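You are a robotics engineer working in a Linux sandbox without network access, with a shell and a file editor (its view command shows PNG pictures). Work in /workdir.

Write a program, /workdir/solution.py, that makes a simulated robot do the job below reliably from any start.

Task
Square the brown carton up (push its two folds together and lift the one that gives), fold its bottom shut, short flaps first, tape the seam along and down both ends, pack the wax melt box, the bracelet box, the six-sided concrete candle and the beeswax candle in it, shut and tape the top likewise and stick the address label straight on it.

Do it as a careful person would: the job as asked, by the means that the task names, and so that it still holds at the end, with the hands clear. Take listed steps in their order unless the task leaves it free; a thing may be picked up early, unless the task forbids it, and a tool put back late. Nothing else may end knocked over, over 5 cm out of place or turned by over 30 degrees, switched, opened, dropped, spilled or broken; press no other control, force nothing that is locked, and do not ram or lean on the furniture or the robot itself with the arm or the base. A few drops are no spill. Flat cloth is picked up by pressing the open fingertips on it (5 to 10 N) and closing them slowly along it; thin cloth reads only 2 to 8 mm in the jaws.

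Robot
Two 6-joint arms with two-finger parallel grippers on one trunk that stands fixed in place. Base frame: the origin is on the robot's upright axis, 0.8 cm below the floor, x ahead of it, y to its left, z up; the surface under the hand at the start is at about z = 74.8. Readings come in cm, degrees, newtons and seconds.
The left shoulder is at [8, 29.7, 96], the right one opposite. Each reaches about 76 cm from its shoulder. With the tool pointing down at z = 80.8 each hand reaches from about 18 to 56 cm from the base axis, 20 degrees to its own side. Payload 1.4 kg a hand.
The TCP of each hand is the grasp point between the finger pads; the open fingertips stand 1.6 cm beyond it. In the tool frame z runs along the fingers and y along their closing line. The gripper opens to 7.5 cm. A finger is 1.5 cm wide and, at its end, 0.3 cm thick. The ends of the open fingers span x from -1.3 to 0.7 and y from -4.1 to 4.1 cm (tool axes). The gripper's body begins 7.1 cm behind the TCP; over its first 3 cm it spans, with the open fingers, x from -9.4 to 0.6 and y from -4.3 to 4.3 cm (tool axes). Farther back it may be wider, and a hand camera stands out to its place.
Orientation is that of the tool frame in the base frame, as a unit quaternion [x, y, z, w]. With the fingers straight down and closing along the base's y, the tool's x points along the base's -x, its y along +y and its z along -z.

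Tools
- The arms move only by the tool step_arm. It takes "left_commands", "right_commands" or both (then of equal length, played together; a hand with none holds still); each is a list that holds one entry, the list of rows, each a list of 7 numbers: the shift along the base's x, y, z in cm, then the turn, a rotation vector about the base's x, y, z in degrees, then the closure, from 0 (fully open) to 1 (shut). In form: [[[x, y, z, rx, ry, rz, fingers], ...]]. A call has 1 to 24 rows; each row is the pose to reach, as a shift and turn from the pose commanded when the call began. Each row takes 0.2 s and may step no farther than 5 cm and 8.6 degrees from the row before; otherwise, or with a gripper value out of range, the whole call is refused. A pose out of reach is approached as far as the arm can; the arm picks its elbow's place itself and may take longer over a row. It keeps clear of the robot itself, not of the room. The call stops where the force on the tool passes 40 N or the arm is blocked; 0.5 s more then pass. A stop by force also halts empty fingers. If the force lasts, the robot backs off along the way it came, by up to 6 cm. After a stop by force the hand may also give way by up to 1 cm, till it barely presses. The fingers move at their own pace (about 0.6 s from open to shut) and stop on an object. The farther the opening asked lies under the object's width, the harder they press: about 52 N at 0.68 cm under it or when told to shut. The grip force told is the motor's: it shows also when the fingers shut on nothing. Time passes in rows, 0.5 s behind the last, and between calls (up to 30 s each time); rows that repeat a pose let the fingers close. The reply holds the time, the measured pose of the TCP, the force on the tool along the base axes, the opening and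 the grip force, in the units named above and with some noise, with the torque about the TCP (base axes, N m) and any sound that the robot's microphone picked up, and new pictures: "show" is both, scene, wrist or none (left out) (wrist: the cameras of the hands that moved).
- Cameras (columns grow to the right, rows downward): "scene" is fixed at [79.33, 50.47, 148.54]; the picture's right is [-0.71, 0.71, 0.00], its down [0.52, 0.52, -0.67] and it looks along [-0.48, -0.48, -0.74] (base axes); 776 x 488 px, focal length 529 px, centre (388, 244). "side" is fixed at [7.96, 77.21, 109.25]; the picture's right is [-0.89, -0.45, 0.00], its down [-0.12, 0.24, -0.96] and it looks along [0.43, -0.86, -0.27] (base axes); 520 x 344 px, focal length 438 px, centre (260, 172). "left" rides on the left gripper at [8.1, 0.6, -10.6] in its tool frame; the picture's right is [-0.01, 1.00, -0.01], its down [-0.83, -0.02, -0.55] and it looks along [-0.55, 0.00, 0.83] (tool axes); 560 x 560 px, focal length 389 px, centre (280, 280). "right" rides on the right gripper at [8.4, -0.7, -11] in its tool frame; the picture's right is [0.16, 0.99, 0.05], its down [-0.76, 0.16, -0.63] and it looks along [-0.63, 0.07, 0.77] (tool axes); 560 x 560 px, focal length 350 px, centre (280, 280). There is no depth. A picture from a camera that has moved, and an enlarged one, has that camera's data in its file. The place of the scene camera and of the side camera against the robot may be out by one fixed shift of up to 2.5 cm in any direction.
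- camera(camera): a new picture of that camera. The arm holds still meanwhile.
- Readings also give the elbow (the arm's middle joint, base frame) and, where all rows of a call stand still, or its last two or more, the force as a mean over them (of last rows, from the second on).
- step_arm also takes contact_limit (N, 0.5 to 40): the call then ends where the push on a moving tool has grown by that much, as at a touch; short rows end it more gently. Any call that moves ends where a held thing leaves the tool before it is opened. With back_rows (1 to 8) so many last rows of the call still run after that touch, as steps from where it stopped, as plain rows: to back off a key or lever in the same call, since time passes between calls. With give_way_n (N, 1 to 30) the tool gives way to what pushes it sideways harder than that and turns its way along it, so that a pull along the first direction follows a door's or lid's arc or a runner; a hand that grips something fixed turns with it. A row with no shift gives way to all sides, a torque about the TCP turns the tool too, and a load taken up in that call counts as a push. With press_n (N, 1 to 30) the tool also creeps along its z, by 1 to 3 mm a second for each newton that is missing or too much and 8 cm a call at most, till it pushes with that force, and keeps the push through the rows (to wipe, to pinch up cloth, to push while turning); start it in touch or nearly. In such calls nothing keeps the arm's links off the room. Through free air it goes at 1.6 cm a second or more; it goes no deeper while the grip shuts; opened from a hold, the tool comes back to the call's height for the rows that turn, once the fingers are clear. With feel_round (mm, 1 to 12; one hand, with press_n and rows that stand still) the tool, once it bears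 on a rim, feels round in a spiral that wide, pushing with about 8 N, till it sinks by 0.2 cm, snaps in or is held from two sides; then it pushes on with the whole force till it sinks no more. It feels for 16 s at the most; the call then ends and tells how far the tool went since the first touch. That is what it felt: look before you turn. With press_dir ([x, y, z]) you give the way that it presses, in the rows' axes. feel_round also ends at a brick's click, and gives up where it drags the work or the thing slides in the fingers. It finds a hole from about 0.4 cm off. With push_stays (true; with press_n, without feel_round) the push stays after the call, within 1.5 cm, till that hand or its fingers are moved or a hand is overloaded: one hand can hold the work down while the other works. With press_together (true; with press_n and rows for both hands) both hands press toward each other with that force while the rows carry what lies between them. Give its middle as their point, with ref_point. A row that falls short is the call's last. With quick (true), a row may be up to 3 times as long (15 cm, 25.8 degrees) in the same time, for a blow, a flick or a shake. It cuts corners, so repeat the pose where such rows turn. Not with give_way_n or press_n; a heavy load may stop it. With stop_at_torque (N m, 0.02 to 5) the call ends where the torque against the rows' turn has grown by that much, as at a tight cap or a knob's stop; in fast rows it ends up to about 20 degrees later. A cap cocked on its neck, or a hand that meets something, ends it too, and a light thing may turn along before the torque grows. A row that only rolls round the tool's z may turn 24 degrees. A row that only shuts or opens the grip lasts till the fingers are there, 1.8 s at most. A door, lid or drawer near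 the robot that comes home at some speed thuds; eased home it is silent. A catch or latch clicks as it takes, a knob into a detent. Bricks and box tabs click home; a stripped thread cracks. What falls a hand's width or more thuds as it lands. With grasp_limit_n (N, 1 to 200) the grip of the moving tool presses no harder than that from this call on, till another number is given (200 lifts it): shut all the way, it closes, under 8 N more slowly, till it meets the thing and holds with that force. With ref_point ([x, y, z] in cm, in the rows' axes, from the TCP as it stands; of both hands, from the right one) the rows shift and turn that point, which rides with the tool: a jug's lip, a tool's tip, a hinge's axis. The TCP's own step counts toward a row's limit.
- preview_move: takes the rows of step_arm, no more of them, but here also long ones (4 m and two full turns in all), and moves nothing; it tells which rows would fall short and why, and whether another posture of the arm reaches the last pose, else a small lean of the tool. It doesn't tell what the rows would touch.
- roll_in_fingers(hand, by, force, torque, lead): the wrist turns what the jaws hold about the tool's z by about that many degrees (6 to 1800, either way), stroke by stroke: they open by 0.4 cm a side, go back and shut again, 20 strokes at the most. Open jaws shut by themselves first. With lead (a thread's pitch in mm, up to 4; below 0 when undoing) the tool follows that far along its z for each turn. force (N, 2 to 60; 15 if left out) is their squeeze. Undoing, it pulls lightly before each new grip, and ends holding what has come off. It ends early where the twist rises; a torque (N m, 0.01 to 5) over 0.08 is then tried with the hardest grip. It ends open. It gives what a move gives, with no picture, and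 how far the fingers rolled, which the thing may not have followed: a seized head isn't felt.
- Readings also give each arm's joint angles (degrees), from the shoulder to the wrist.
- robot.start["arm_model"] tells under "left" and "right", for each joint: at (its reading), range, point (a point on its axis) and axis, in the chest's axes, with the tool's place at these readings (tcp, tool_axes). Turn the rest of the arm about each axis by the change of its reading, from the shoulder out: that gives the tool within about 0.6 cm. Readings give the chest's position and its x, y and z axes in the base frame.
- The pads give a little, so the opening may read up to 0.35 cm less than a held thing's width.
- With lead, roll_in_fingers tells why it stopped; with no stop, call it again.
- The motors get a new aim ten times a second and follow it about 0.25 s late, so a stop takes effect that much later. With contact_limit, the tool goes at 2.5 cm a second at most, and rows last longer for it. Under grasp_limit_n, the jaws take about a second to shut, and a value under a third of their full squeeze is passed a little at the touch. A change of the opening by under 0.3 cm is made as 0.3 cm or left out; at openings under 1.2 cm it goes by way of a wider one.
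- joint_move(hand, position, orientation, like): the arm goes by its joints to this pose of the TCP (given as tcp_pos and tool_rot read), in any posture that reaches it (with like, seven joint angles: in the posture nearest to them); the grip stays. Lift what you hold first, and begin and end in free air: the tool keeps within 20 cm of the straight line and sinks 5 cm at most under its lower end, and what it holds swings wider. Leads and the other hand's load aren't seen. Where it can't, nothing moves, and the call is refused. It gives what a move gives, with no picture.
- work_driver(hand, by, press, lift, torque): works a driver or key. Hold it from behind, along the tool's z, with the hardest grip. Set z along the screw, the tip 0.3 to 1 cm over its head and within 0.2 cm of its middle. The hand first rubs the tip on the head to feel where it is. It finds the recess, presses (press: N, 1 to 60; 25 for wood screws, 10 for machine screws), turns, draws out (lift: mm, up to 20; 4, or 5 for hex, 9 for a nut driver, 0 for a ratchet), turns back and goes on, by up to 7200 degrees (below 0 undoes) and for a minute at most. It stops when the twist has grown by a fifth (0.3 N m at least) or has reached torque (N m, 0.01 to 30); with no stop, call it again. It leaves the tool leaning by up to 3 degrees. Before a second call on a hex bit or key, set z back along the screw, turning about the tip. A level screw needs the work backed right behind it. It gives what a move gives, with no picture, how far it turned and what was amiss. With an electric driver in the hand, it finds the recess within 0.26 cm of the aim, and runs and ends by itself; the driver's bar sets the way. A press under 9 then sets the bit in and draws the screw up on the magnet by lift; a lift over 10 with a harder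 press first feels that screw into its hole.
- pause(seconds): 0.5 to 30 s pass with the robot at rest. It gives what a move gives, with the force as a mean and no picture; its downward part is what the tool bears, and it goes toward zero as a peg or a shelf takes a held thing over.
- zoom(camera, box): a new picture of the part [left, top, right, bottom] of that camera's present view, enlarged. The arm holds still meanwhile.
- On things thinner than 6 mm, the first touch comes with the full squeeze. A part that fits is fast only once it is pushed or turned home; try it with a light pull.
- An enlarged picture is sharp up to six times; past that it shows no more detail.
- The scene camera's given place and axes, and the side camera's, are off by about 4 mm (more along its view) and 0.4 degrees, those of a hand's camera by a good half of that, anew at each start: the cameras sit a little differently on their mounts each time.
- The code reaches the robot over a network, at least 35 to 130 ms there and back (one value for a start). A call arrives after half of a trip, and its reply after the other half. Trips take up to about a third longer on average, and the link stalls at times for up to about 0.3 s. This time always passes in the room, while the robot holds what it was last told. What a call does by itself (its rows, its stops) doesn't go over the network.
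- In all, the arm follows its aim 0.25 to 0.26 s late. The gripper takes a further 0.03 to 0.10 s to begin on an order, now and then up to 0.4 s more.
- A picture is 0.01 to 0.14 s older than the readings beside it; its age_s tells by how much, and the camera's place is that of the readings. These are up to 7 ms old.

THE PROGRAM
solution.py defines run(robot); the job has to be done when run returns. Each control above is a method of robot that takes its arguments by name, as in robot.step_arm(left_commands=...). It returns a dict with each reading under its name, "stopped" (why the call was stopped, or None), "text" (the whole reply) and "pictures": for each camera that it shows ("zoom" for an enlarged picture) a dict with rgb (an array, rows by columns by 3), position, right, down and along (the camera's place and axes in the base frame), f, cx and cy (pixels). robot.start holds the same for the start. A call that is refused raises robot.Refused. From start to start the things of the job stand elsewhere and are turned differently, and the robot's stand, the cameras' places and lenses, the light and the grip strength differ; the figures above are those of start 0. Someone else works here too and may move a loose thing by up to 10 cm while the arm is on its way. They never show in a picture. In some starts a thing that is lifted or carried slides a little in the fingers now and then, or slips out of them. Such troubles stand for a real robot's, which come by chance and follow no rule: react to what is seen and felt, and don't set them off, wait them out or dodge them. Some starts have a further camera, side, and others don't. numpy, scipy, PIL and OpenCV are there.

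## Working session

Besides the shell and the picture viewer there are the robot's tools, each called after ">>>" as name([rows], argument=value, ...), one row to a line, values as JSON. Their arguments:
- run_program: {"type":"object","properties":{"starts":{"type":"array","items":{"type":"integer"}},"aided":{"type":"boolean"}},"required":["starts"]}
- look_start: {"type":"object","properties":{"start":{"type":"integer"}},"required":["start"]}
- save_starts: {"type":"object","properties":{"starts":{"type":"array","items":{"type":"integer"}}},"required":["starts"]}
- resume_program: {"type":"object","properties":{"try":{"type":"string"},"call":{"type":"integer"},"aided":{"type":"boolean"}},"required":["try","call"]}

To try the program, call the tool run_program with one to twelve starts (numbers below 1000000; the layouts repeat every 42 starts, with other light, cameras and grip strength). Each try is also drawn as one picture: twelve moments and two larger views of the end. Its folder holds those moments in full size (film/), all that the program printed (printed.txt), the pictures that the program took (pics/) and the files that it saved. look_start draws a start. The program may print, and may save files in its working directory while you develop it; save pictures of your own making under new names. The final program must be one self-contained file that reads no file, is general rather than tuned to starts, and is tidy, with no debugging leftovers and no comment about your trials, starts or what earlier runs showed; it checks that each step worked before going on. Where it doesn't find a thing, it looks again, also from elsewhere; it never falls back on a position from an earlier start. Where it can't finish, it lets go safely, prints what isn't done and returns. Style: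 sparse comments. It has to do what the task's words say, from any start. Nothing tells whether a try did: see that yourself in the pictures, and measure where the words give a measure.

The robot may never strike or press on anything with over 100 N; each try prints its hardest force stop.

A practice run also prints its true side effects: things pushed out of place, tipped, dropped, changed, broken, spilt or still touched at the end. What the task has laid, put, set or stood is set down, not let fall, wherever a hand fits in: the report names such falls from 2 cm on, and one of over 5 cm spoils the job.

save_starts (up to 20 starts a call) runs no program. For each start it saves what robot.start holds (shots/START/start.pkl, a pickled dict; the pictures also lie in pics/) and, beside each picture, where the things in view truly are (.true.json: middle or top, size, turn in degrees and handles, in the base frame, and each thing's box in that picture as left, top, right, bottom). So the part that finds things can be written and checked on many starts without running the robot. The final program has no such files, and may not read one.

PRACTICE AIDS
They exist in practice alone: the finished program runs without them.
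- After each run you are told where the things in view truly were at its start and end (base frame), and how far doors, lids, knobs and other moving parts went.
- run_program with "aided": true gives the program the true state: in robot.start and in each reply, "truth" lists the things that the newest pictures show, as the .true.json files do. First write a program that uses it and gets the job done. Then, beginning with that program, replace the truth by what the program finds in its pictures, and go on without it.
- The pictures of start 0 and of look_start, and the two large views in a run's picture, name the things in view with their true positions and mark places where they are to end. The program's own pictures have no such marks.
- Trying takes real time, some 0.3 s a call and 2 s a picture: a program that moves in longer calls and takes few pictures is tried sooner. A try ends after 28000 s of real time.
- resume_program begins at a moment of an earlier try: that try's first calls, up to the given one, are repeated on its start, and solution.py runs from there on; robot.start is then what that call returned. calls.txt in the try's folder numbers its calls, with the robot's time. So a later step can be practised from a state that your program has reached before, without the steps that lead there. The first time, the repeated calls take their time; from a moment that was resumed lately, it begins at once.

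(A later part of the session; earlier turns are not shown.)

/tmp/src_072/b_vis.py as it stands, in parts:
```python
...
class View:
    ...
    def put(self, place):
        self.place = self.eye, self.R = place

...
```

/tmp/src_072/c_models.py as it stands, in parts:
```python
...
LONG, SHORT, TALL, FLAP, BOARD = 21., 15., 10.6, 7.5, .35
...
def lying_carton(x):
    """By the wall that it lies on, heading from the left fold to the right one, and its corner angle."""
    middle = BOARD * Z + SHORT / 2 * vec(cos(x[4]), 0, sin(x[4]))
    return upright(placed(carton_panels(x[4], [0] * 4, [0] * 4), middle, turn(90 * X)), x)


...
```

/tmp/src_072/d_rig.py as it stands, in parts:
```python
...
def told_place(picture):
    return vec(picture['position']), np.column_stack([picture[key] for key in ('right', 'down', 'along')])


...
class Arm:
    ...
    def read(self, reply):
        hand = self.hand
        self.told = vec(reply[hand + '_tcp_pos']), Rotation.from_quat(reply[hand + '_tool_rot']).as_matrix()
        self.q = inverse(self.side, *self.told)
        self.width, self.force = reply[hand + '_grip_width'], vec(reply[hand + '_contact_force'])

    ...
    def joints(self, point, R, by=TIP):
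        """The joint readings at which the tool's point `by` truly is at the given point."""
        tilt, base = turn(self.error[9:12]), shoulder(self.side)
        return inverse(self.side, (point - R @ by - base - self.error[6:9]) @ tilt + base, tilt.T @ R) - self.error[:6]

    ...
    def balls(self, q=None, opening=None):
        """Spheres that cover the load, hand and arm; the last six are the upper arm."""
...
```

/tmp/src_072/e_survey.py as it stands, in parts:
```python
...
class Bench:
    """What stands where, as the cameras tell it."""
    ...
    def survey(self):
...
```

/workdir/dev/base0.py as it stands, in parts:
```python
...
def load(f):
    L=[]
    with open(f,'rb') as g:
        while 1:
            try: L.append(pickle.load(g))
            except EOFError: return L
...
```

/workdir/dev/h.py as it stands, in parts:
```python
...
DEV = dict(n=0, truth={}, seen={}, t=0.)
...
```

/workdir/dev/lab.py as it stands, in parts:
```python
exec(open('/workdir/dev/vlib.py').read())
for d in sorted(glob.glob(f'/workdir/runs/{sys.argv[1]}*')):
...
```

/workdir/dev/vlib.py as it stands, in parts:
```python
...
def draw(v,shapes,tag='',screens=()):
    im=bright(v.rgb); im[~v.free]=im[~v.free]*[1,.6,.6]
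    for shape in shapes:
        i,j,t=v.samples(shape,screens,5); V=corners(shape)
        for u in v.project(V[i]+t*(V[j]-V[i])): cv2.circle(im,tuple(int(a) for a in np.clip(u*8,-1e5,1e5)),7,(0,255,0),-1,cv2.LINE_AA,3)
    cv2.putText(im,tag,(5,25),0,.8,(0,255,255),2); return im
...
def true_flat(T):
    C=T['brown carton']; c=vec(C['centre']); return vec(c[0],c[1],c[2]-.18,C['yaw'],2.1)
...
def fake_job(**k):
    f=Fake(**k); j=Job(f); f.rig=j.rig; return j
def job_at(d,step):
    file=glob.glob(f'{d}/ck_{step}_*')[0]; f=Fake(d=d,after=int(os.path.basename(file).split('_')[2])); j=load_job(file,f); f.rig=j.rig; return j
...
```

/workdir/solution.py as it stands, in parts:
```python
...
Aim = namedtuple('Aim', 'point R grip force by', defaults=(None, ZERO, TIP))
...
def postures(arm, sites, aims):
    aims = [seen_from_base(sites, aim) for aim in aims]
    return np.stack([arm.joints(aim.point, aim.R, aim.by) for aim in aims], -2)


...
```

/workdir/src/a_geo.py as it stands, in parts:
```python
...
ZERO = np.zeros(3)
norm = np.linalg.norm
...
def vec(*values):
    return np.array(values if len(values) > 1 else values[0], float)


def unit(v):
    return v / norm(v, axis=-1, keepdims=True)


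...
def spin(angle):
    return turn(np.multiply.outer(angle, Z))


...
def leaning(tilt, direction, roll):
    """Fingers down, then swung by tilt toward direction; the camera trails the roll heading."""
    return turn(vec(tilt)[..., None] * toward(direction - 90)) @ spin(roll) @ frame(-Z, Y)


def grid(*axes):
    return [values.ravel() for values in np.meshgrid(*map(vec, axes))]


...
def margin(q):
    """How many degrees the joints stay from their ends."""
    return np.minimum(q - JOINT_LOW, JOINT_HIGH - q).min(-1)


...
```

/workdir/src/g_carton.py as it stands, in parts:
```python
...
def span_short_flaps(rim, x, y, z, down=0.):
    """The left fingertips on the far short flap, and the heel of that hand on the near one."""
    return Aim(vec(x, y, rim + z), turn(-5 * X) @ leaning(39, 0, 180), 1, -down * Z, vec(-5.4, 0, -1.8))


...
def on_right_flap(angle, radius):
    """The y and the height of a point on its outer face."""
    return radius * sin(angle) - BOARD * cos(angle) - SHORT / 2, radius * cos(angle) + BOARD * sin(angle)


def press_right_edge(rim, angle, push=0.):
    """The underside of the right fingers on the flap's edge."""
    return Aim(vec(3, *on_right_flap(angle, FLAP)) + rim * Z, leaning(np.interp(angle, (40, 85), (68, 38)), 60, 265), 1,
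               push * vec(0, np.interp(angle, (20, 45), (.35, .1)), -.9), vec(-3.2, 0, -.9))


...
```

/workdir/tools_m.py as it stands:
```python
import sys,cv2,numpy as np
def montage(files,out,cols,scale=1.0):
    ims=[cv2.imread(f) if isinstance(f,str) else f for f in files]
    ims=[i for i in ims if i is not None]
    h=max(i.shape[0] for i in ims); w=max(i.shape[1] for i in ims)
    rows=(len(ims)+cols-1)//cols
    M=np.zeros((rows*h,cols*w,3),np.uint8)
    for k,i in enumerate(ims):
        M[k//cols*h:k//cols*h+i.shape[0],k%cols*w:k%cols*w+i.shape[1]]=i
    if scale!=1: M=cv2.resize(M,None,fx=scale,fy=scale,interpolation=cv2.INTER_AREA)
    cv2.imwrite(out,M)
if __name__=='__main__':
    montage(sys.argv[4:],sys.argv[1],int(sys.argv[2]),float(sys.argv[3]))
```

```bash
cd /workdir; cat src/a_geo.py src/c_models.py; grep -n "^def \|^class \|    def " src/b_vis.py
```

```text
"""Sets up, packs, tapes and labels a folding carton with two arms. Units: cm, degrees, N."""
import re
from collections import namedtuple
from functools import partial

import cv2
import numpy as np
from scipy.optimize import least_squares
from scipy.sparse.csgraph import shortest_path
from scipy.spatial import KDTree
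from scipy.spatial.distance import cdist
from scipy.spatial.transform import Rotation

X, Y, Z = np.eye(3)
ZERO = np.zeros(3)
norm = np.linalg.norm


class Failed(Exception):
    """A step did not work out."""


# ---------------------------------------------------------------- geometry

def vec(*values):
    return np.array(values if len(values) > 1 else values[0], float)


def unit(v):
    return v / norm(v, axis=-1, keepdims=True)


def dot(a, b):
    return (a * b).sum(-1)


def cos(angle):
    return np.cos(np.radians(angle))


def sin(angle):
    return np.sin(np.radians(angle))


def wrap(angle, period=360):
    return (angle + period / 2) % period - period / 2


def toward(angle):
    return np.stack([cos(angle), sin(angle), 0 * cos(angle)], -1)


def heading(v):
    return np.degrees(np.arctan2(v[..., 1], v[..., 0]))


def turn(rotvec):
    return Rotation.from_rotvec(rotvec.reshape(-1, 3), degrees=True).as_matrix().reshape(*rotvec.shape, 3)


def turn_of(R):
    return Rotation.from_matrix(R).as_rotvec(degrees=True)


def spin(angle):
    return turn(np.multiply.outer(angle, Z))


def frame(z, y):
    z, y = np.broadcast_arrays(unit(z), y)
    y = unit(y - z * dot(y, z)[..., None])
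    return np.stack([np.cross(y, z), y, z], -1)


def leaning(tilt, direction, roll):
    """Fingers down, then swung by tilt toward direction; the camera trails the roll heading."""
    return turn(vec(tilt)[..., None] * toward(direction - 90)) @ spin(roll) @ frame(-Z, Y)


def grid(*axes):
    return [values.ravel() for values in np.meshgrid(*map(vec, axes))]


# ---------------------------------------------------------------- arm model

TIP = 1.6 * Z
UPPER_ARM, FOREARM, FOREARM_BEND = 26.4, np.hypot(24.5, 6), np.degrees(np.arctan2(6, 24.5))
JOINT_LOW, JOINT_HIGH = vec(-110, -42, 28, -85, 5, -115), vec(100, 115, 152, 85, 175, 115)
JOINT_STIFFNESS = vec(280, 200, 200, 14, 14, 11) * np.radians(100)


def shoulder(side):
    return vec(6, 30 * side, 96)


def inverse(side, p, R):
    """Joint angles for one or many poses; beyond the arm's reach the elbow's angle goes on falling."""
    x, y, z, _ = np.broadcast_arrays(R[..., 0], R[..., 1], R[..., 2], p)
    wrist = p - 4.4 * x - 16.63 * z - shoulder(side)
    swing = heading(wrist)
    out, across = toward(swing), toward(swing + 90)
    pitch = (np.degrees(np.arctan2(dot(z, out), z[..., 2])) + 45) % 360 - 45
    up = np.cross(sin(pitch)[..., None] * out + cos(pitch)[..., None] * Z, across)
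    reach, rise = dot(wrist, out) - 2 - 7.4 * sin(pitch), wrist[..., 2] - 7.4 * cos(pitch)
    straight = (reach ** 2 + rise ** 2 - UPPER_ARM ** 2 - FOREARM ** 2) / (2 * UPPER_ARM * FOREARM)
    bend = np.degrees(np.arccos(np.clip(straight, -1, 1))) - 30 * np.maximum(straight - 1, 0)
    lift = np.degrees(np.arctan2(reach, rise) - np.arctan2(FOREARM * sin(bend), UPPER_ARM + FOREARM * cos(bend)))
    elbow = bend + FOREARM_BEND
    return np.stack([-side * swing, lift, elbow, pitch - lift - elbow,
                     90 + side * np.degrees(np.arcsin(np.clip(dot(z, across), -1, 1))),
                     -side * np.degrees(np.arctan2(dot(y, up), -dot(x, up)))], -1)


def margin(q):
    """How many degrees the joints stay from their ends."""
    return np.minimum(q - JOINT_LOW, JOINT_HIGH - q).min(-1)


def skeleton(side, q):
    """The TCP, the tool's orientation, and the wrist motor, knuckle, elbow and root of the arm."""
    out, across = toward(-side * q[..., 0]), toward(90 - side * q[..., 0])
    lift, bend, flex, yaw, roll = (q[..., i, None] for i in range(1, 6))
    pitch, yaw, roll = lift + bend + flex, side * (yaw - 90), -side * roll

    def along(angle):
        return sin(angle) * out + cos(angle) * Z

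    root = shoulder(side) + 2 * out
    elbow = root + UPPER_ARM * along(lift)
    knuckle = elbow + FOREARM * along(lift + bend - FOREARM_BEND)
    wrist, up = knuckle + 7.4 * along(pitch), along(pitch - 90)
    z, level = along(pitch) * cos(yaw) + across * sin(yaw), across * cos(yaw) - along(pitch) * sin(yaw)
    x, y = level * sin(roll) - up * cos(roll), level * cos(roll) + up * sin(roll)
    return wrist + 4.4 * x + 16.63 * z, np.stack([x, y, z], -1), (wrist + 4.5 * up, knuckle, elbow, root)


def hand_balls(opening):
    """Spheres (x, y, z, radius) in the tool frame that cover the fingers, body and camera."""
    balls = [(x, side * (opening / 2 + r), z, r)
             for side in (-1, 1)
             for z, back, r in ((1.3, -1.1, .25), (0, -2.1, .5), (-1.5, -3, .75), (-3, -4.4, 1), (-4.6, -7, 1.15))
             for x in np.linspace(back, .6 - r, 2 + int(-back / 2))]
    balls += [(x, y, -6.7, 1.5) for x in (-8.4, -5.9, -3.4, -.9)
              for y in np.linspace(-1, 1, 4) * max(2.7, opening / 2 + 1.2)]
    balls += [(-4.4, 0, z, 2.9) for z in (-10, -13, -16, -19)]
    balls += [(x, 0, -12, .6) for x in (0, 2, 4, 6)] + [(8.5, 0, -11.5, 1.9)]
    return vec(balls)


# ---------------------------------------------------------------- the things

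LONG, SHORT, TALL, FLAP, BOARD = 21., 15., 10.6, 7.5, .35
FLAT = 2.1
TABLE_DEPTH, TABLE_WIDTH = 69.5, 119.5
ROLLER, ROLLER_RADIUS = vec(14.15, -5.05, 0), 1.2


def carton_panels(corner, upper, lower):
    """The carton about its middle; flap angles go round from the +y wall, counter-clockwise."""
    skew = toward(corner) * SHORT / 2
    ring = vec(LONG / 2 * X + skew, -LONG / 2 * X + skew, -LONG / 2 * X - skew, LONG / 2 * X - skew)
    shape = []
    for k in range(4):
        start, run = ring[k], ring[(k + 1) % 4] - ring[k]
        along = unit(run)
        inward = np.cross(Z, along)
        rim = TALL / 2 - BOARD * (k % 2)
        shape.append(block(start - rim * Z, run, 2 * rim * Z, -BOARD * inward))
        for up, angle in ((Z, upper[k]), (-Z, lower[k])):
            out, normal = up * cos(angle) + inward * sin(angle), up * sin(angle) - inward * cos(angle)
            shape.append(block(start + rim * up + .25 * along, run - .5 * along, FLAP * out, BOARD * normal))
    return shape


def upright(shape, x):
    """Every model starts with the parameters x, y, z and yaw."""
    return placed(shape, x[:3], spin(x[3]))


def attitude(x):
    return Rotation.from_euler('ZYX', x[3:6], degrees=True).as_matrix()


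def rigid(parts, x):
    """Goes on with pitch, roll and scale."""
    return placed(parts, x[:3], attitude(x) * x[6])


def lying_carton(x):
    """By the wall that it lies on, heading from the left fold to the right one, and its corner angle."""
    middle = BOARD * Z + SHORT / 2 * vec(cos(x[4]), 0, sin(x[4]))
    return upright(placed(carton_panels(x[4], [0] * 4, [0] * 4), middle, turn(90 * X)), x)


def rim_height(x):
    return TALL + FLAP * cos(x[9]) + BOARD * sin(x[9])


def standing_carton(x):
    """Goes on with the corner angle, the four upper flaps and the lower ones."""
    return upright(carton_panels(x[4], x[5:9], [x[9]] * 4), x[:4] + vec(0, 0, rim_height(x) - TALL / 2, 0))


def label_shape(x):
    return upright([cuboid(-5.7, 5.7, -3.8, 3.8, -.03, 0), cuboid(4.25, 5.7, -3.8, 3.8, 0, .01)], x)


def feeder_shape(x):
    return upright([cuboid(-2.4, 8.3, -5.87, 5.87, -7.4, -.25)], x) + label_shape(x)


def table_shape(x):
    return upright([cuboid(0, TABLE_DEPTH, -TABLE_WIDTH / 2, TABLE_WIDTH / 2, -.05, 0)], x)


def furniture_shape(x):
    """The table, and the room that the instruction card at its back may take."""
    return upright([cuboid(0, TABLE_DEPTH, -TABLE_WIDTH / 2, TABLE_WIDTH / 2, -20, 0),
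                    prism(vec([45, -40, 0], [68, -40, 0], [68, -40, 29], [58, -40, 29]), 80 * Y)], x)


def box_parts(length, width, height):
    a, b = length / 2, width / 2
    return [cuboid(-a, a, -b, b, 0, height), cuboid(-.88 * a, .88 * a, -.82 * b, .82 * b, height, height + .01)]


def hex_parts(length, width, height):
    return [column(0, 0, length / 2, 0, height, 6), column(0, 0, .415 * width, height, height + .01, 6)]


def pillar_parts(_, width, height):
    return [column(0, 0, width / 2, 0, height, 16)]


GUN_PARTS = [column(3.7, .87, 5.36, -2.45, 2.35, 24), column(3.7, .87, 3.68, 2.4, 2.45, 20),
             column(3.7, .87, 1.5, 2.7, 2.75, 10), column(*ROLLER[:2], ROLLER_RADIUS, -2.4, 2.5, 10),
             cuboid(-15.1, -2.3, -2.9, -.92, -1.58, 1.25)]
6:def prism(ring, rise):
10:def block(corner, a, b, c):
14:def cuboid(x0, x1, y0, y1, z0, z1):
18:def column(x, y, radius, z0, z1, sides=20):
22:def placed(shape, origin, R):
26:def planes(solid):
37:def hidden(points, eye, shape):
48:def clearance(centres, radii, shape, most=4.):
62:def corners(shape):
66:def outline(shape, eye, spacing, screens=()):
95:def edge_maps(rgb):
114:def twisted(place, twist):
118:class View:
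121:    def __init__(self, picture, place, spread, balls):
136:    def put(self, place):
139:    def twist(self, twist):
142:    def project(self, points):
146:    def ground(self, pixels, z):
151:    def scale(self, point):
154:    def index(self, pixels):
159:    def strokes(self, points, directions):
165:    def samples(self, shape, screens=(), pixels=9):
169:    def rough_support(self, shape, shifts, step):
185:    def support(self, shape, screens=()):
193:    def pulls(self, V, dV, samples, window):
212:def evidence(shape, views, screens=()):
218:def search(model, guess, reach, yaws, views, step=1., count=4):
242:def fit(model, guess, spread, views, window=1., screens=(), slack=1.):
272:def best_fit(model, guesses, spread, views, **options):
```

```bash
cd /workdir; cat dev/l.sh dev/f.sh dev/s.sh; dev/l.sh 073 5 11 11 200 | head -24; dev/l.sh 073 1 11 11 200 | head -12
```

```text
#!/bin/bash
# l.sh RUN START FROMSTEP [TOSTEP] [width]
awk "/== $3 /{p=1} /== ${4:-99} /{p=0} p" /workdir/runs/$1_start$2/log.txt | grep -v "^  File\|^    \|^$\|Traceback" | sed 's/  */ /g; s/\[ /[/g; s/ \]/]/g; s/, /,/g' | cut -c1-${5:-210}
#!/bin/bash
# f.sh RUN START FROMCALL TOCALL [width]: compact log between calls
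awk -v a=$3 -v b=$4 '$1+0>=a && $1+0<=b' /workdir/runs/$1_start$2/log.txt | grep -v "look:\|stand_by\|^  File\|^    " | sed 's/  */ /g; s/\[ /[/g; s/ \]/]/g; s/, /,/g; s/ [0-9]*s / /; s/ w0.00//g; s/ t9[01] w[-0-9]*\/[-0-9]*//; s/(the readings.*//' | sed "${6:-s/x/x/}" | cut -c1-${5:-170}
#!/bin/bash
# s.sh RUN : steps and troubles
for d in /workdir/runs/$1_start*; do echo -n "#${d##*start} "; grep "== \|TROUBLE\|Error" $d/log.txt | sed 's/ == / /; s/(the readings.*//; s/; the commanded.*//; s/stopped in row//; s/the force on the tool passed its limit at//' | awk '/TROUBLE|Error/{printf "[%s] ",$0;next}{printf "%s:%s@%s ",$3,$1,$2}'; echo; done
```

```bash
cd /workdir; dev/l.sh 073 5 11 12 200 | grep -v "look:\|stand_by" | head -26; echo; dev/l.sh 073 1 11 12 200 | grep trap | head -12; sed -n 114,273p src/b_vis.py
```

```text
406 788s == 11 fold_long_flaps
406 788s site [50. -2. 74.73 33.] flaw 0.1 cost 0.4 [31. 9. 45.] [61. 41. 23. 25. 30. 29. 14. 15. 15. 15. 13. 10. 27.]
408 794s carry:1561 R[48. 5.3 95.6] F[-8 -5 -3] w4.95 m39 C[34.5,12.2,80.1] y68 t90 w88/92 B90,-,-,90 T54,51,1,0 
409 795s carry:1562 R[48.7 7.7 89.8] F[0 0 2] w4.95 m42 C[34.5,12.2,80.1] y68 t90 w88/92 B90,-,-,90 T54,51,1,0 
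410 798s take:1067 R[48.8 7.8 89.7] F[-1 -1 2] w0.29 m42 C[34.5,12.2,80.1] y68 t90 w88/92 B90,-,-,90 T54,51,1,-1 
411 803s carry:1565 R[54.6 -7.4 89.6] F[4 4 5] w0.29 m41 C[44.9,4.8,80.1] y35 t90 w88/92 B90,-,-,90 T54,51,1,-3 
412 804s carry:1567 R[54.5 -7.3 89.6] F[-2 1 1] w0.29 m60 C[44.9,4.8,80.1] y35 t90 w88/92 B90,-,-,90 T54,51,1,-3 
413 805s release:1078 R[54.6 -7.4 89.6] F[-5 -1 -1] w3.98 m60 C[44.9,4.8,80.1] y35 t90 w88/92 B90,-,-,90 T54,51,1,-1 
414 806s carry:1569 R[52.6 -9.1 95.3] F[4 2 -2] w3.98 m57 C[44.9,4.8,80.1] y35 t90 w88/92 B90,-,-,90 T54,51,1,-1 
419 810s watch 0.59 [49.2 -1.2 74.7 35.2 91.7 0.3 54.7 -1.4 51.7 90.] ERR[-0.3 0.2 0.3] 0 C[44.9,4.8,80.1] y35 t90 w88/92 B90,-,90,- T54,51,1,-1
422 821s trap_short_flaps:1606 L[53.8 3.9 95.5] F[-8 9 -2] w0.00 m12 C[44.9,4.8,80.1] y35 t90 w-/92 B-,90,90,90 T54,51,1,-1 
423 825s trap_short_flaps:1607 L[52.3 3.4 85.4] F[2 2 8] w0.00 m12 C[44.9,4.8,80.1] y35 t90 w-/92 B-,90,90,90 T94,89,1,-1 
424 829s trap_short_flaps:1608 R[54.5 -2.7 97.1] F[-12 0 -1] w0.00 m16 C[44.9,4.8,80.1] y35 t90 w-/92 B-,90,90,90 T94,89,1,-1 
425 833s trap_short_flaps:1609 R[51.9 0.3 94.3] F[6 -3 7] w0.00 m17 gap2.0 C[44.9,4.8,80.1] y35 t90 w-/92 B-,90,90,90 T94,89,1,24 
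429 836s trap_short_flaps:1610 !!STOP row 1 (row 1: the arm would meet the other arm; short by 1.4 cm and 0.0 degrees) L[52.5 3.1 86.8] F[1 2 -2] w0.00 m14 gap1.2 C[44.9,4.8,80.1] y35 t90 w-/92 B-,90,
429 836s !!TROUBLE row 1 (row 1: the arm would meet the other arm; short by 1.4 cm and 0.0 degrees)
430 839s withdraw:1997 R[52.6 -5.2 102.3] F[0 0 2] w0.00 m8 C[44.9,4.8,80.1] y35 t90 w-/92 B-,90,90,90 T80,84,1,10 
431 842s withdraw:1997 L[50.7 2.1 97.9] F[-2 4 -3] w0.00 m10 C[44.9,4.8,80.1] y35 t90 w88/92 B-,90,90,- T62,84,1,9 
437 847s watch 0.53 [49.2 -1.3 74.7 35.4 91.3 0.9 64.4 9.3 46.5 90.] ERR[-0.3 0.1 0.3] 0 C[44.9,4.8,80.1] y35 t90 w88/92 B90,-,90,- T62,84,1,9
437 847s site [50. -2. 74.73 33.] flaw 0.1 cost 0.4 [31. 9. 45.] [61. 41. 23. 25. 30. 29. 14. 15. 15. 15. 13. 10. 27.]
439 854s trap_short_flaps:1606 L[53.3 3.9 95.5] F[-7 7 -1] w0.00 m12 C[44.9,4.8,80.1] y35 t90 w88/92 B-,90,90,- T62,84,1,9 
440 858s trap_short_flaps:1607 L[52.2 3.4 85.5] F[1 2 8] w0.00 m12 C[44.9,4.8,80.1] y35 t90 w-/92 B-,90,90,90 T92,88,1,9 
441 862s trap_short_flaps:1608 R[53.7 -1.6 97.3] F[-8 1 0] w0.00 m17 C[44.9,4.8,80.1] y35 t90 w-/92 B-,90,90,90 T92,88,1,9 
442 865s trap_short_flaps:1609 R[52. 0.2 94.] F[8 -3 7] w0.00 m17 gap1.9 C[44.9,4.8,80.1] y35 t90 w-/92 B-,90,90,90 T92,88,1,26 
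446 869s trap_short_flaps:1610 !!STOP row 1 (row 1: the arm would meet the other arm; short by 1.4 cm and 0.0 degrees) L[52.2 3.2 86.7] F[3 -2 -2] w0.00 m14 gap1.4 C[44.9,4.8,80.1] y35 t90 w-/92 B-,90
446 869s !!TROUBLE row 1 (row 1: the arm would meet the other arm; short by 1.4 cm and 0.0 degrees)

404 815s trap_short_flaps:1606 L[53.2 3.5 94.] F[-7 8 -1] w0.00 m16 C[43.4,4.3,79.0] y34 t90 w-/92 B-,90,90,90 T56,52,0,-1 
405 819s trap_short_flaps:1607 L[51.8 3.1 83.9] F[2 2 7] w0.00 m16 C[43.4,4.3,79.0] y34 t90 w-/92 B-,90,90,90 T94,90,0,-1 
406 823s trap_short_flaps:1608 R[54.1 -2.9 96.1] F[-12 0 -1] w0.00 m16 C[43.4,4.3,79.0] y34 t90 w-/92 B-,90,90,90 T94,90,0,-1 
407 826s trap_short_flaps:1609 R[51.6 0.2 92.7] F[9 -1 6] w0.00 m18 gap2.3 C[43.4,4.3,79.0] y34 t90 w-/92 B-,90,90,90 T94,90,0,28 
408 830s trap_short_flaps:1610 L[43.7 7.7 95.6] F[4 -7 0] w0.00 m18 C[43.4,4.3,79.0] y34 t90 w88/92 B-,90,-,90 T81,87,0,28 
409 834s trap_short_flaps:1611 R[48.8 4.6 85.3] F[-8 0 7] w0.00 m25 gap2.5 C[42.6,5.3,79.0] y35 t90 w-/92 B-,90,90,90 T89,89,0,81 
411 843s trap_short_flaps:1613 R[50.8 1.9 94.4] F[1 1 -2] w0.00 m25 C[43.2,4.8,79.0] y34 t90 w88/92 B-,90,-,90 T85,88,0,44 
def twisted(place, twist):
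    return place[0] + twist[:3], turn(twist[3:]) @ place[1]


class View:
    """A picture with its camera's place, which is uncertain by a twist (shift, turn) of the given spread."""

    def __init__(self, picture, place, spread, balls):
        self.rgb, self.f = picture['rgb'], picture['f']
        self.centre = vec(picture['cx'], picture['cy']) - .5
        self.spread, self.blurred = spread, {}
        self.put(place)
        free = np.zeros(self.rgb.shape[:2], np.uint8)
        free[3:-3, 3:-3] = 1
        for centres, radii in balls:
            for d, radius in zip((centres - self.eye) @ self.R, radii):
                if d[2] > radius / 2 + .5:
                    u, v = np.clip(self.centre + self.f * d[:2] / d[2], -9999, 9999).astype(int)
                    cv2.circle(free, (int(u), int(v)), int(self.f * radius / d[2]), 0, -1)
        self.free = free > 0
        self.edges = np.uint8(255 * edge_maps(self.rgb)) * free

    def put(self, place):
        self.place = self.eye, self.R = place

    def twist(self, twist):
        self.eye, self.R = twisted(self.place, twist)

    def project(self, points):
        d = (points - self.eye) @ self.R
        return self.centre + self.f * d[..., :2] / np.maximum(d[..., 2:], 1)

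    def ground(self, pixels, z):
        """Where the rays through the pixels meet the level z."""
        rays = (pixels - self.centre) / self.f @ self.R[:, :2].T + self.R[:, 2]
        return self.eye + rays * (z - self.eye[2]) / np.minimum(rays[..., 2:], -1e-3)

    def scale(self, point):
        return self.f / max(norm(point - self.eye), 1)

    def index(self, pixels):
        rows, columns = self.rgb.shape[:2]
        return (np.clip(pixels[..., 1] + .5, 0, rows - 1).astype(int),
                np.clip(pixels[..., 0] + .5, 0, columns - 1).astype(int))

    def strokes(self, points, directions):
        """Pixel, normal and direction bin of short pieces of edge."""
        pixels = self.project(points)
        angle = heading(self.project(points + .1 * unit(directions)) - pixels)
        return pixels, toward(angle + 90)[..., :2], np.round(angle * BINS / 180).astype(int) % BINS

    def samples(self, shape, screens=(), pixels=9):
        spacing = max(pixels / self.scale(shape[0].mean((0, 1))), .4)
        return outline(shape, self.eye, spacing, screens)

    def rough_support(self, shape, shifts, step):
        """Tolerant edge evidence for the shape under each of many shifts."""
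        V = corners(shape)
        if not self.free[self.index(self.project(V[::3] + shifts[::7, None]))].any():
            return np.zeros(len(shifts))
        i, j, t = self.samples(shape, pixels=14)
        points = V[i] + t * (V[j] - V[i])
        bins = self.strokes(points, V[j] - V[i])[2]
        cell = int(np.clip(step * self.scale(V.mean(0)) / 3 + 1, 2, 6))
        if cell not in self.blurred:
            size = (3 * cell - 1 | 1,) * 2
            maps = vec([cv2.blur(cv2.dilate(e, np.ones(size)), size)[::cell, ::cell] for e in self.edges]) / 255
            self.blurred[cell] = np.float16((maps - .7 * maps.mean(0) - .1) * self.free[::cell, ::cell])
        rows, columns = self.index(self.project(points + shifts[:, None]) + (cell - 1) / 2)
        return self.blurred[cell][bins, rows // cell, columns // cell].sum(1, float)

    def support(self, shape, screens=()):
        """Edge strength found on each visible piece of the shape's outline."""
        i, j, t = self.samples(shape, screens)
        V = corners(shape)
        pixels, normals, bins = self.strokes(V[i] + t * (V[j] - V[i]), V[j] - V[i])
        near = pixels[:, None] + normals[:, None] * np.linspace(-1.2, 1.2, 3)[:, None]
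        return self.edges[(bins[:, None], *self.index(near))].max(1, initial=0)[self.free[self.index(pixels)]] / 255

    def pulls(self, V, dV, samples, window):
        """Weighted equations that draw an outline to the edges within about window cm of it."""
        i, j, t = samples
        points = V[i] + t * (V[j] - V[i])
        pixels, normals, bins = self.strokes(points, V[j] - V[i])
        scale = self.scale(V.mean(0))
        width = max(window * scale, 1.3)
        steps = np.arange(-int(2.5 * width), int(2.5 * width) + 1)
        near = self.index(pixels[:, None] + normals[:, None] * steps[:, None])
        votes = (self.edges[(bins[:, None], *near)] / 255) ** 2 * np.exp(-.5 * (steps / width) ** 2)
        mass = votes.sum(1) + 1e-9
        offset = votes @ steps / mass
        weight = np.sqrt(mass / (mass + .4) * self.free[self.index(pixels)]) / np.hypot(.25 * scale, width)
        slope = np.stack([dot(self.project(points + .01 * e) - pixels, normals) * 100 for e in np.eye(3)], -1)
        by_shape = dot(dV[:, i] + t * (dV[:, j] - dV[:, i]), slope).T
        by_twist = -np.c_[slope, np.radians(np.cross(points - self.eye, slope))]
        return by_shape * weight[:, None], by_twist * weight[:, None], offset * weight


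def evidence(shape, views, screens=()):
    """Mean edge strength on the outline, drawn toward nothing where little of it is in view."""
    support = np.concatenate([view.support(shape, screens) for view in views])
    return support.sum() / (len(support) + 10)


def search(model, guess, reach, yaws, views, step=1., count=4):
    """The best few placements (x, y and yaw) of a model within reach of the guess."""
    tiles = np.ceil(np.broadcast_to(reach, 2) / 7).astype(int)
    half = reach / tiles
    shifts = vec([(x, y, 0) for x in np.arange(-half[0], half[0], step) for y in np.arange(-half[1], half[1], step)])
    found = []
    for tile in np.ndindex(*tiles):
        for yaw in yaws:
            x = vec(guess)
            x[:2] += (2 * vec(tile) + 1 - tiles) * half + step / 2
            x[3] += yaw
            shape = model(x)
            scores = sum(view.rough_support(shape, shifts, step) for view in views)
            x[:3] += shifts[scores.argmax()]
            found.append((scores.max(), x))
    for view in views:
        view.blurred.clear()
    best = []
    for _, x in sorted(found, key=lambda item: -item[0]):
        if len(best) < count and all(norm(x[:2] - other[:2]) > 2 * step or abs(x[3] - other[3]) > 25 for other in best):
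            best.append(x)
    return best


def fit(model, guess, spread, views, window=1., screens=(), slack=1.):
    """Refines a model's parameters together with the places of the cameras."""
    free = np.diag(vec(spread))[np.flatnonzero(spread)]
    n = len(free)
    state = np.zeros(n + 6 * len(views))
    for width in np.geomspace(window, .1, 5):
        x = guess + state[:n] @ free
        shape = model(x)
        V = corners(shape)
        dV = vec([100 * (corners(model(x + .01 * d)) - V) for d in free]).reshape(n, len(V), 3)
        samples = [view.samples(shape, screens) for view in views]
        for _ in range(3):
            H, g = np.eye(len(state)), -state
            for k, view in enumerate(views):
                by_shape, by_twist, offsets = view.pulls(V, dV, samples[k], width)
                J = np.zeros((len(offsets), len(state)))
                J[:, :n], J[:, n + 6 * k:n + 6 * k + 6] = by_shape, by_twist * view.spread * slack
                H, g = H + J.T @ J, g + J.T @ offsets
            change = np.linalg.solve(H, g)
            state += change
            V = V + np.tensordot(change[:n], dV, 1)
            for view, twist in zip(views, state[n:].reshape(-1, 6)):
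                view.twist(view.spread * slack * twist)
    x = guess + state[:n] @ free
    result = Fit(evidence(model(x), views, screens), x, [(view.eye, view.R) for view in views])
    for view in views:
        view.put(view.place)
    return result


def best_fit(model, guesses, spread, views, **options):
    return max((fit(model, x, spread, views, **options) for x in guesses), key=lambda found: found.evidence)
```

```bash
cd /workdir; cat > /tmp/a.py <<'E'
exec(open('/workdir/dev/vlib.py').read())
j=job_at('runs/073_start5',11); L,R=j.left,j.right
site=vec(49.2,-1.2,74.7,35.2); rim=TALL+BOARD+.1
def gap(al,ar,site=site,show=False):
    ql=postures(L,site,[al])[0]; qr=postures(R,site,[ar])[0]
    (c1,r1),(c2,r2)=L.balls(ql,0),R.balls(qr,0); D=cdist(c1,c2)-r2-r1[:,None]; i,k=np.unravel_index(D.argmin(),D.shape)
    S=spin(site[3]); o=site[:3]+rim*Z
    if show: print('%.1f'%D.min(), i-len(r1),k-len(r2),((c1[i]-o)@S).round(1),r1[i],((c2[k]-o)@S).round(1),r2[k],'m',margin(ql).round(),margin(qr).round())
    return D.min()
for a in (0,15,22,28):
  print('press',a)
  for p in ((-1.3,1.5,-.4),(-1.3,1.5,1),(-3,2,5),(-5,2.5,10),(-5,10,11),(-1.3,2.5,-.4),(-1.3,2.5,1),(-2,3,3),(-3,3,5)):
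    print(p,end=' '); gap(span_short_flaps(rim,*p),press_right_edge(rim,a),show=True)
E
python3 /tmp/a.py
```

```text
press 0
(-1.3, 1.5, -0.4) 4.5 -24 -72 [-0.9 -0.6  6.5] 1.5 [ 3.1 -4.2  9.6] 0.25 m 14.0 17.0
(-1.3, 1.5, 1) 3.9 -24 -72 [-0.9 -0.6  7.9] 1.5 [ 3.1 -4.2  9.6] 0.25 m 14.0 17.0
(-3, 2, 5) 5.1 -45 -72 [0.1 1.4 9.2] 1.0 [ 3.1 -4.2  9.6] 0.25 m 16.0 17.0
(-5, 2.5, 10) 5.7 -14 -9 [-13.2  -0.9  22.8] 4.4 [-20.4 -13.3  21.8] 4.4 m 16.0 17.0
(-5, 10, 11) 12.6 -14 -8 [-13.1   6.7  23.9] 4.4 [-24.2 -11.5  22.3] 4.4 m 18.0 17.0
(-1.3, 2.5, -0.4) 5.1 -24 -72 [-0.9  0.4  6.5] 1.5 [ 3.1 -4.2  9.6] 0.25 m 14.0 17.0
(-1.3, 2.5, 1) 4.6 -24 -72 [-0.9  0.4  7.9] 1.5 [ 3.1 -4.2  9.6] 0.25 m 14.0 17.0
(-2, 3, 3) 5.2 -24 -72 [-1.6  0.9  9.9] 1.5 [ 3.1 -4.2  9.6] 0.25 m 15.0 17.0
(-3, 3, 5) 6.0 -45 -72 [0.1 2.4 9.2] 1.0 [ 3.1 -4.2  9.6] 0.25 m 16.0 17.0
press 15
(-1.3, 1.5, -0.4) 3.2 -24 -70 [-0.9 -0.6  6.5] 1.5 [ 2.6 -3.9  8.7] 0.5 m 14.0 18.0
(-1.3, 1.5, 1) 2.6 -24 -69 [-0.9 -0.6  7.9] 1.5 [ 2.3 -3.3  9.6] 0.5 m 14.0 18.0
(-3, 2, 5) 3.4 -49 -72 [1.3 1.5 8.1] 0.75 [ 3.1 -2.3  9.4] 0.25 m 16.0 18.0
(-5, 2.5, 10) 4.4 -14 -10 [-13.2  -0.9  22.8] 4.4 [-17.2 -13.5  22. ] 4.4 m 16.0 18.0
(-5, 10, 11) 11.3 -14 -9 [-13.1   6.7  23.9] 4.4 [-21.  -11.8  22.9] 4.4 m 18.0 18.0
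(-1.3, 2.5, -0.4) 3.8 -24 -69 [-0.9  0.4  6.5] 1.5 [ 2.3 -3.3  9.6] 0.5 m 14.0 18.0
(-1.3, 2.5, 1) 3.2 -24 -69 [-0.9  0.4  7.9] 1.5 [ 2.3 -3.3  9.6] 0.5 m 14.0 18.0
(-2, 3, 3) 3.8 -24 -69 [-1.6  0.9  9.9] 1.5 [ 2.3 -3.3  9.6] 0.5 m 15.0 18.0
(-3, 3, 5) 4.2 -45 -72 [0.1 2.4 9.2] 1.0 [ 3.1 -2.3  9.4] 0.25 m 16.0 18.0
press 22
(-1.3, 1.5, -0.4) 2.6 -24 -70 [-0.9 -0.6  6.5] 1.5 [ 2.6 -3.   8.4] 0.5 m 14.0 18.0
(-1.3, 1.5, 1) 2.0 -24 -69 [-0.9 -0.6  7.9] 1.5 [ 2.3 -2.5  9.3] 0.5 m 14.0 18.0
(-3, 2, 5) 2.6 -49 -72 [1.3 1.5 8.1] 0.75 [ 3.1 -1.4  9.1] 0.25 m 16.0 18.0
(-5, 2.5, 10) 3.8 -14 -10 [-13.2  -0.9  22.8] 4.4 [-17.4 -12.7  22.1] 4.4 m 16.0 18.0
(-5, 10, 11) 10.8 -14 -15 [-13.1   6.7  23.9] 4.4 [-4.2 -7.6 20.9] 1.9 m 18.0 18.0
(-1.3, 2.5, -0.4) 3.2 -24 -69 [-0.9  0.4  6.5] 1.5 [ 2.3 -2.5  9.3] 0.5 m 14.0 18.0
(-1.3, 2.5, 1) 2.6 -24 -69 [-0.9  0.4  7.9] 1.5 [ 2.3 -2.5  9.3] 0.5 m 14.0 18.0
(-2, 3, 3) 3.2 -24 -69 [-1.6  0.9  9.9] 1.5 [ 2.3 -2.5  9.3] 0.5 m 15.0 18.0
(-3, 3, 5) 3.4 -49 -72 [1.3 2.5 8.1] 0.75 [ 3.1 -1.4  9.1] 0.25 m 16.0 18.0
press 28
(-1.3, 1.5, -0.4) 2.1 -24 -66 [-0.9 -0.6  6.5] 1.5 [ 1.5 -3.   9.3] 0.75 m 14.0 18.0
(-1.3, 1.5, 1) 1.4 -24 -66 [-0.9 -0.6  7.9] 1.5 [ 1.5 -3.   9.3] 0.75 m 14.0 18.0
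(-3, 2, 5) 1.9 -49 -72 [1.3 1.5 8.1] 0.75 [ 3.1 -0.6  8.8] 0.25 m 16.0 18.0
(-5, 2.5, 10) 3.3 -14 -10 [-13.2  -0.9  22.8] 4.4 [-17.6 -12.1  22.1] 4.4 m 16.0 18.0
(-5, 10, 11) 10.2 -14 -15 [-13.1   6.7  23.9] 4.4 [-4.2 -6.9 20.6] 1.9 m 18.0 18.0
(-1.3, 2.5, -0.4) 2.6 -24 -69 [-0.9  0.4  6.5] 1.5 [ 2.3 -1.7  9. ] 0.5 m 14.0 18.0
(-1.3, 2.5, 1) 2.0 -24 -69 [-0.9  0.4  7.9] 1.5 [ 2.3 -1.7  9. ] 0.5 m 14.0 18.0
(-2, 3, 3) 2.7 -24 -66 [-1.6  0.9  9.9] 1.5 [ 1.5 -3.   9.3] 0.75 m 15.0 18.0
(-3, 3, 5) 2.7 -49 -72 [1.3 2.5 8.1] 0.75 [ 3.1 -0.6  8.8] 0.25 m 16.0 18.0
```

```bash
cd /workdir; ls runs/073_start5/film | head -20; ls runs/073_start5 | head -30
```

```text
00_0s.png
01_38s.png
02_75s.png
03_110s.png
04_155s.png
05_220s.png
06_277s.png
07_387s.png
08_538s.png
09_704s.png
10_783s.png
11_876s.png
calls.txt
ck_10_389_749.90_39.82.pkl
ck_11_406_788.20_36.78.pkl
ck_1_41_75.00_27.26.pkl
ck_2_56_98.40_27.26.pkl
ck_3_130_248.40_40.93.pkl
ck_4_141_274.40_27.96.pkl
ck_5_158_310.40_31.09.pkl
ck_6_199_401.00_47.98.pkl
ck_7_254_500.70_40.68.pkl
ck_8_268_539.90_38.30.pkl
ck_9_294_593.70_36.33.pkl
film
film.png
log.txt
pics
printed.txt
rec.pkl
solution.py
start.pkl
```

```bash
cd /workdir; cat > /tmp/a2.py <<'E'
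exec(open('/tmp/a.py').read().split('for a in (0')[0])
def press(angle,x,az,roll): 
    return Aim(vec(x, *on_right_flap(angle, FLAP)) + rim * Z, leaning(np.interp(angle, (40, 85), (68, 38)), az, roll), 1, ZERO, vec(-3.2, 0, -.9))
path=[(-1.3,2,-.4),(-1.8,2.4,1),(-2.9,2.6,3),(-4,2.8,5),(-4.7,2.9,7.5),(-5.5,3.5,10)]
for x in (3,4,4.5,5):
 for az,roll in ((60,265),(68,273),(52,257)):
  o=[]
  for s in (vec(49.2,-1.2,74.7,35.2),vec(51,-3,74.7,38),vec(45,0,74.7,22),vec(50,-4,73.8,24)):
    g=[gap(span_short_flaps(rim,*p),press(28,x,az,roll),s) for p in path]
    m=margin(postures(R,s,[press(a,x,az,roll) for a in (0,28,45,88)])).min()
    o.append('%.1f@%d m%.0f'%(min(g),np.argmin(g),m))
  print(x,az,o)
E
python3 /tmp/a2.py
```

```text
3 60 ['2.3@1 m17', '2.3@1 m-18', '2.3@1 m-2', '2.3@1 m10']
3 68 ['2.2@1 m-19', '-0.9@1 m-29', '2.2@1 m11', '2.2@1 m17']
3 52 ['2.3@1 m9', '2.3@1 m18', '2.3@1 m-13', '2.3@1 m-3']
4 60 ['3.0@0 m15', '2.2@4 m-20', '3.0@0 m-2', '3.0@0 m10']
4 68 ['2.7@0 m-21', '-1.0@1 m-31', '3.0@0 m10', '3.0@0 m17']
4 52 ['2.9@1 m8', '2.1@5 m17', '2.9@1 m-13', '2.9@1 m-3']
4.5 60 ['3.3@0 m11', '2.2@4 m-21', '3.3@0 m-3', '3.3@0 m10']
4.5 68 ['2.7@0 m-22', '-1.0@1 m-32', '3.3@0 m10', '3.3@0 m17']
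4.5 52 ['3.2@1 m8', '1.9@4 m17', '3.2@1 m-13', '3.2@1 m-3']
5 60 ['3.4@4 m7', '2.2@3 m-21', '3.7@0 m-3', '3.7@0 m9']
5 68 ['2.7@0 m-23', '-0.9@1 m-33', '3.7@0 m10', '3.7@0 m17']
5 52 ['3.2@4 m8', '1.7@4 m14', '3.5@0 m-13', '3.5@0 m-3']
```

```bash
cd /workdir; dev/l.sh 073 8 0 1 250 | grep -v "look:\|stand_by"; cat > /tmp/c.py <<'E'
exec(open('/workdir/dev/vlib.py').read())
j=fake_job(d=sys.argv[1])
class Stop(Exception): pass
cal=Bench.calibrate; K=[]
def c2(s,guess,views,sightings):
    K.append((guess.copy(),views,sightings)); return cal(s,guess,views,sightings)
Bench.calibrate=c2
def ft(s,v): raise Stop
Bench.find_table=ft
try: j.survey()
except Stop: pass
print(true_flat(DEV['truth']))
ims=[]
for guess,views,S in K:
    v=views[-1]; v.put(S[-1].places[0]); ims.append(draw(v,[lying_carton(S[-1].x)],'%.2f'%S[-1].evidence))
cv2.imwrite('/tmp/o.png',np.hstack(ims))
E
time python3 /tmp/c.py runs/073_start8
```

```text
0 0s == 0 survey
41 65s calibrated [47.35 10.26 75.37 -92.02 2.1] 13 8.659271872154488 [0.8 1.6 1.2 1.3 1.6 1.4 1.1 1.3 0.6 1.7 1.8 1.4 5.9]
41 65s rev 0.3054680853687105 0.5529542347636245 [0.65 0.63 0.59 0.52 0.62 0.64 0.62 0.55 0.5 0.45 0.51 0.55 0.37]
41 65s calibrated [47.2 10.11 75.76 -91.84 2.1] 13 10.095146256113953 [0.8 1.7 1.4 1.2 1.9 1.4 1.1 1.3 0.7 1.7 1.8 1.4 3.3]
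41 65s table 0.4486010134390835 [22.11 -5.98 75.76 1.56]
41 65s tape gun 0.69 [47.75 -24.25 78.66 3.15 0. 0. 1.] ERR[-2.1 -1.5 1.] -2
41 65s label 0.56 [53.96 -46.95 83.28 -18.86] ERR[-2.5 -1.7 1.] -2
41 65s bracelet box 0.73 [41.59 29.91 75.76 161.32 0. 0. 0.94] ERR[-0.5 -1.3 0.9] -2 k0.99
41 65s concrete candle 0.65 [53.16 28.26 75.76 -0.8 0. 0. 1.04] ERR[-0.5 -1.8 0.9] -2 k0.98
49 88s wax melt box 0.67 [50. 41.2 75.76 34.96 0. 0. 0.94] ERR[-0.5 -1.6 0.9] -2 k1.00
57 98s beeswax candle 0.65 [25.94 32.65 75.76 0. 0. 0. 1.03] ERR[-0.7 -0.8 0.8] 11 k0.97
41 calibrated [ 47.35  10.26  75.37 -92.02   2.1 ] 13 8.659268231236792 [0.8 1.6 1.2 1.3 1.6 1.4 1.1 1.3 0.6 1.7 1.8 1.4 5.9]
41 rev 0.3054680853687105 0.5529542347636245 [0.65 0.63 0.59 0.52 0.62 0.64 0.62 0.55 0.5  0.45 0.51 0.55 0.37]
41 calibrated [ 47.21  10.11  75.75 -91.84   2.1 ] 13 10.073205782435183 [0.7 1.7 1.4 1.2 1.9 1.4 1.1 1.3 0.6 1.7 1.8 1.4 3.3]
[ 48.3   11.8   74.82 -90.     2.1 ]
real	0m7.348s
user	0m9.801s
sys	0m0.392s
```

View /tmp/o.png

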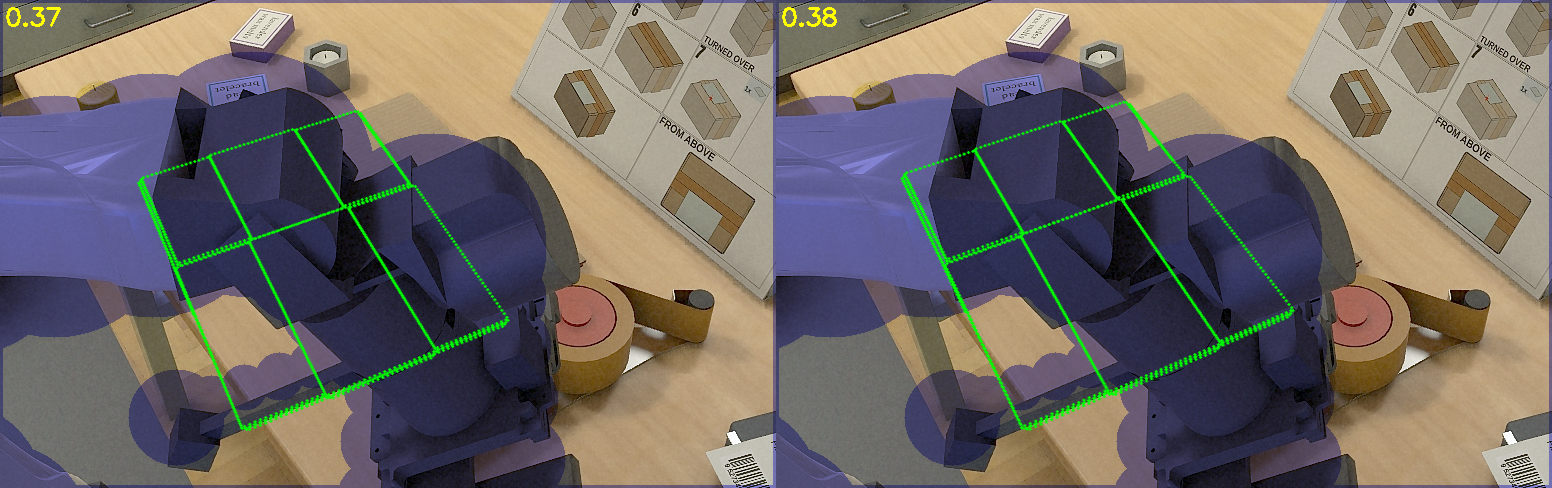

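```bash
cd /workdir; cat > /tmp/c.py <<'E'
exec(open('/workdir/dev/vlib.py').read())
P={}
for f in glob.glob('shots/*/start.pkl')+glob.glob('runs/07*/start.pkl')+glob.glob('runs/06*/start.pkl'):
    n=int(re.findall(r'(\d+)/start.pkl',f)[0])
    if n not in P: P[n]=pickle.load(open(f,'rb'))
def hid(j,arm,q):
    eye=told_place(j.rig.scene_picture)[0]; T=np.stack(grid(range(32,62,4),range(-18,22,4),[76,88]),-1)
    c,r=arm.balls(q,7.5); s=unit(T-eye); d=norm(np.cross(s[:,None],c-eye),axis=2)-r
    return (d.min(1)<1).mean()
for n in sorted(P):
    j=fake_job(start=P[n]); o=[]
    for p,R in (((28,42,101),leaning(25,30,30)),((20,52,98),leaning(25,60,60)),((8,58,98),leaning(25,85,85)),((28,42,92),leaning(25,30,30)),((36,52,92),leaning(25,35,35))):
        o.append(hid(j,j.left,j.left.joints(vec(p),R)))
    print(n,told_place(j.rig.scene_picture)[0].round(),vec(o),'side' in P[n]['pictures'])
E
python3 /tmp/c.py
```

```text
0 [ 79.  50. 149.] [0. 0. 0. 0. 0.] True
1 [112.  16. 148.] [0. 0. 0. 0. 0.] True
2 [ 24.  62. 167.] [0.04 0.   0.   0.   0.  ] True
3 [ 12. -71. 200.] [0. 0. 0. 0. 0.] True
4 [ 10. 100. 164.] [0.67 0.19 0.   0.46 0.68] True
5 [  7.  84. 142.] [0.76 0.78 0.   0.82 0.68] True
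6 [ 25.  71. 168.] [0.12 0.   0.   0.02 0.02] True
7 [ -2.  47. 163.] [0.19 0.01 0.   0.05 0.04] True
8 [ 13. -70. 154.] [0. 0. 0. 0. 0.] True
9 [ 72.  62. 163.] [0. 0. 0. 0. 0.] True
10 [ 85. -62. 152.] [0. 0. 0. 0. 0.] True
11 [104. -13. 163.] [0. 0. 0. 0. 0.] True
12 [ 26. -54. 158.] [0. 0. 0. 0. 0.] True
13 [ 22.  66. 162.] [0.19 0.   0.   0.03 0.03] True
14 [106. -15. 154.] [0. 0. 0. 0. 0.] True
15 [ 20.  56. 173.] [0.01 0.   0.   0.   0.  ] True
16 [ 15. -66. 152.] [0. 0. 0. 0. 0.] True
17 [ 16. -60. 163.] [0. 0. 0. 0. 0.] True
18 [  6. -70. 154.] [0. 0. 0. 0. 0.] True
19 [101.   1. 167.] [0. 0. 0. 0. 0.] True
```

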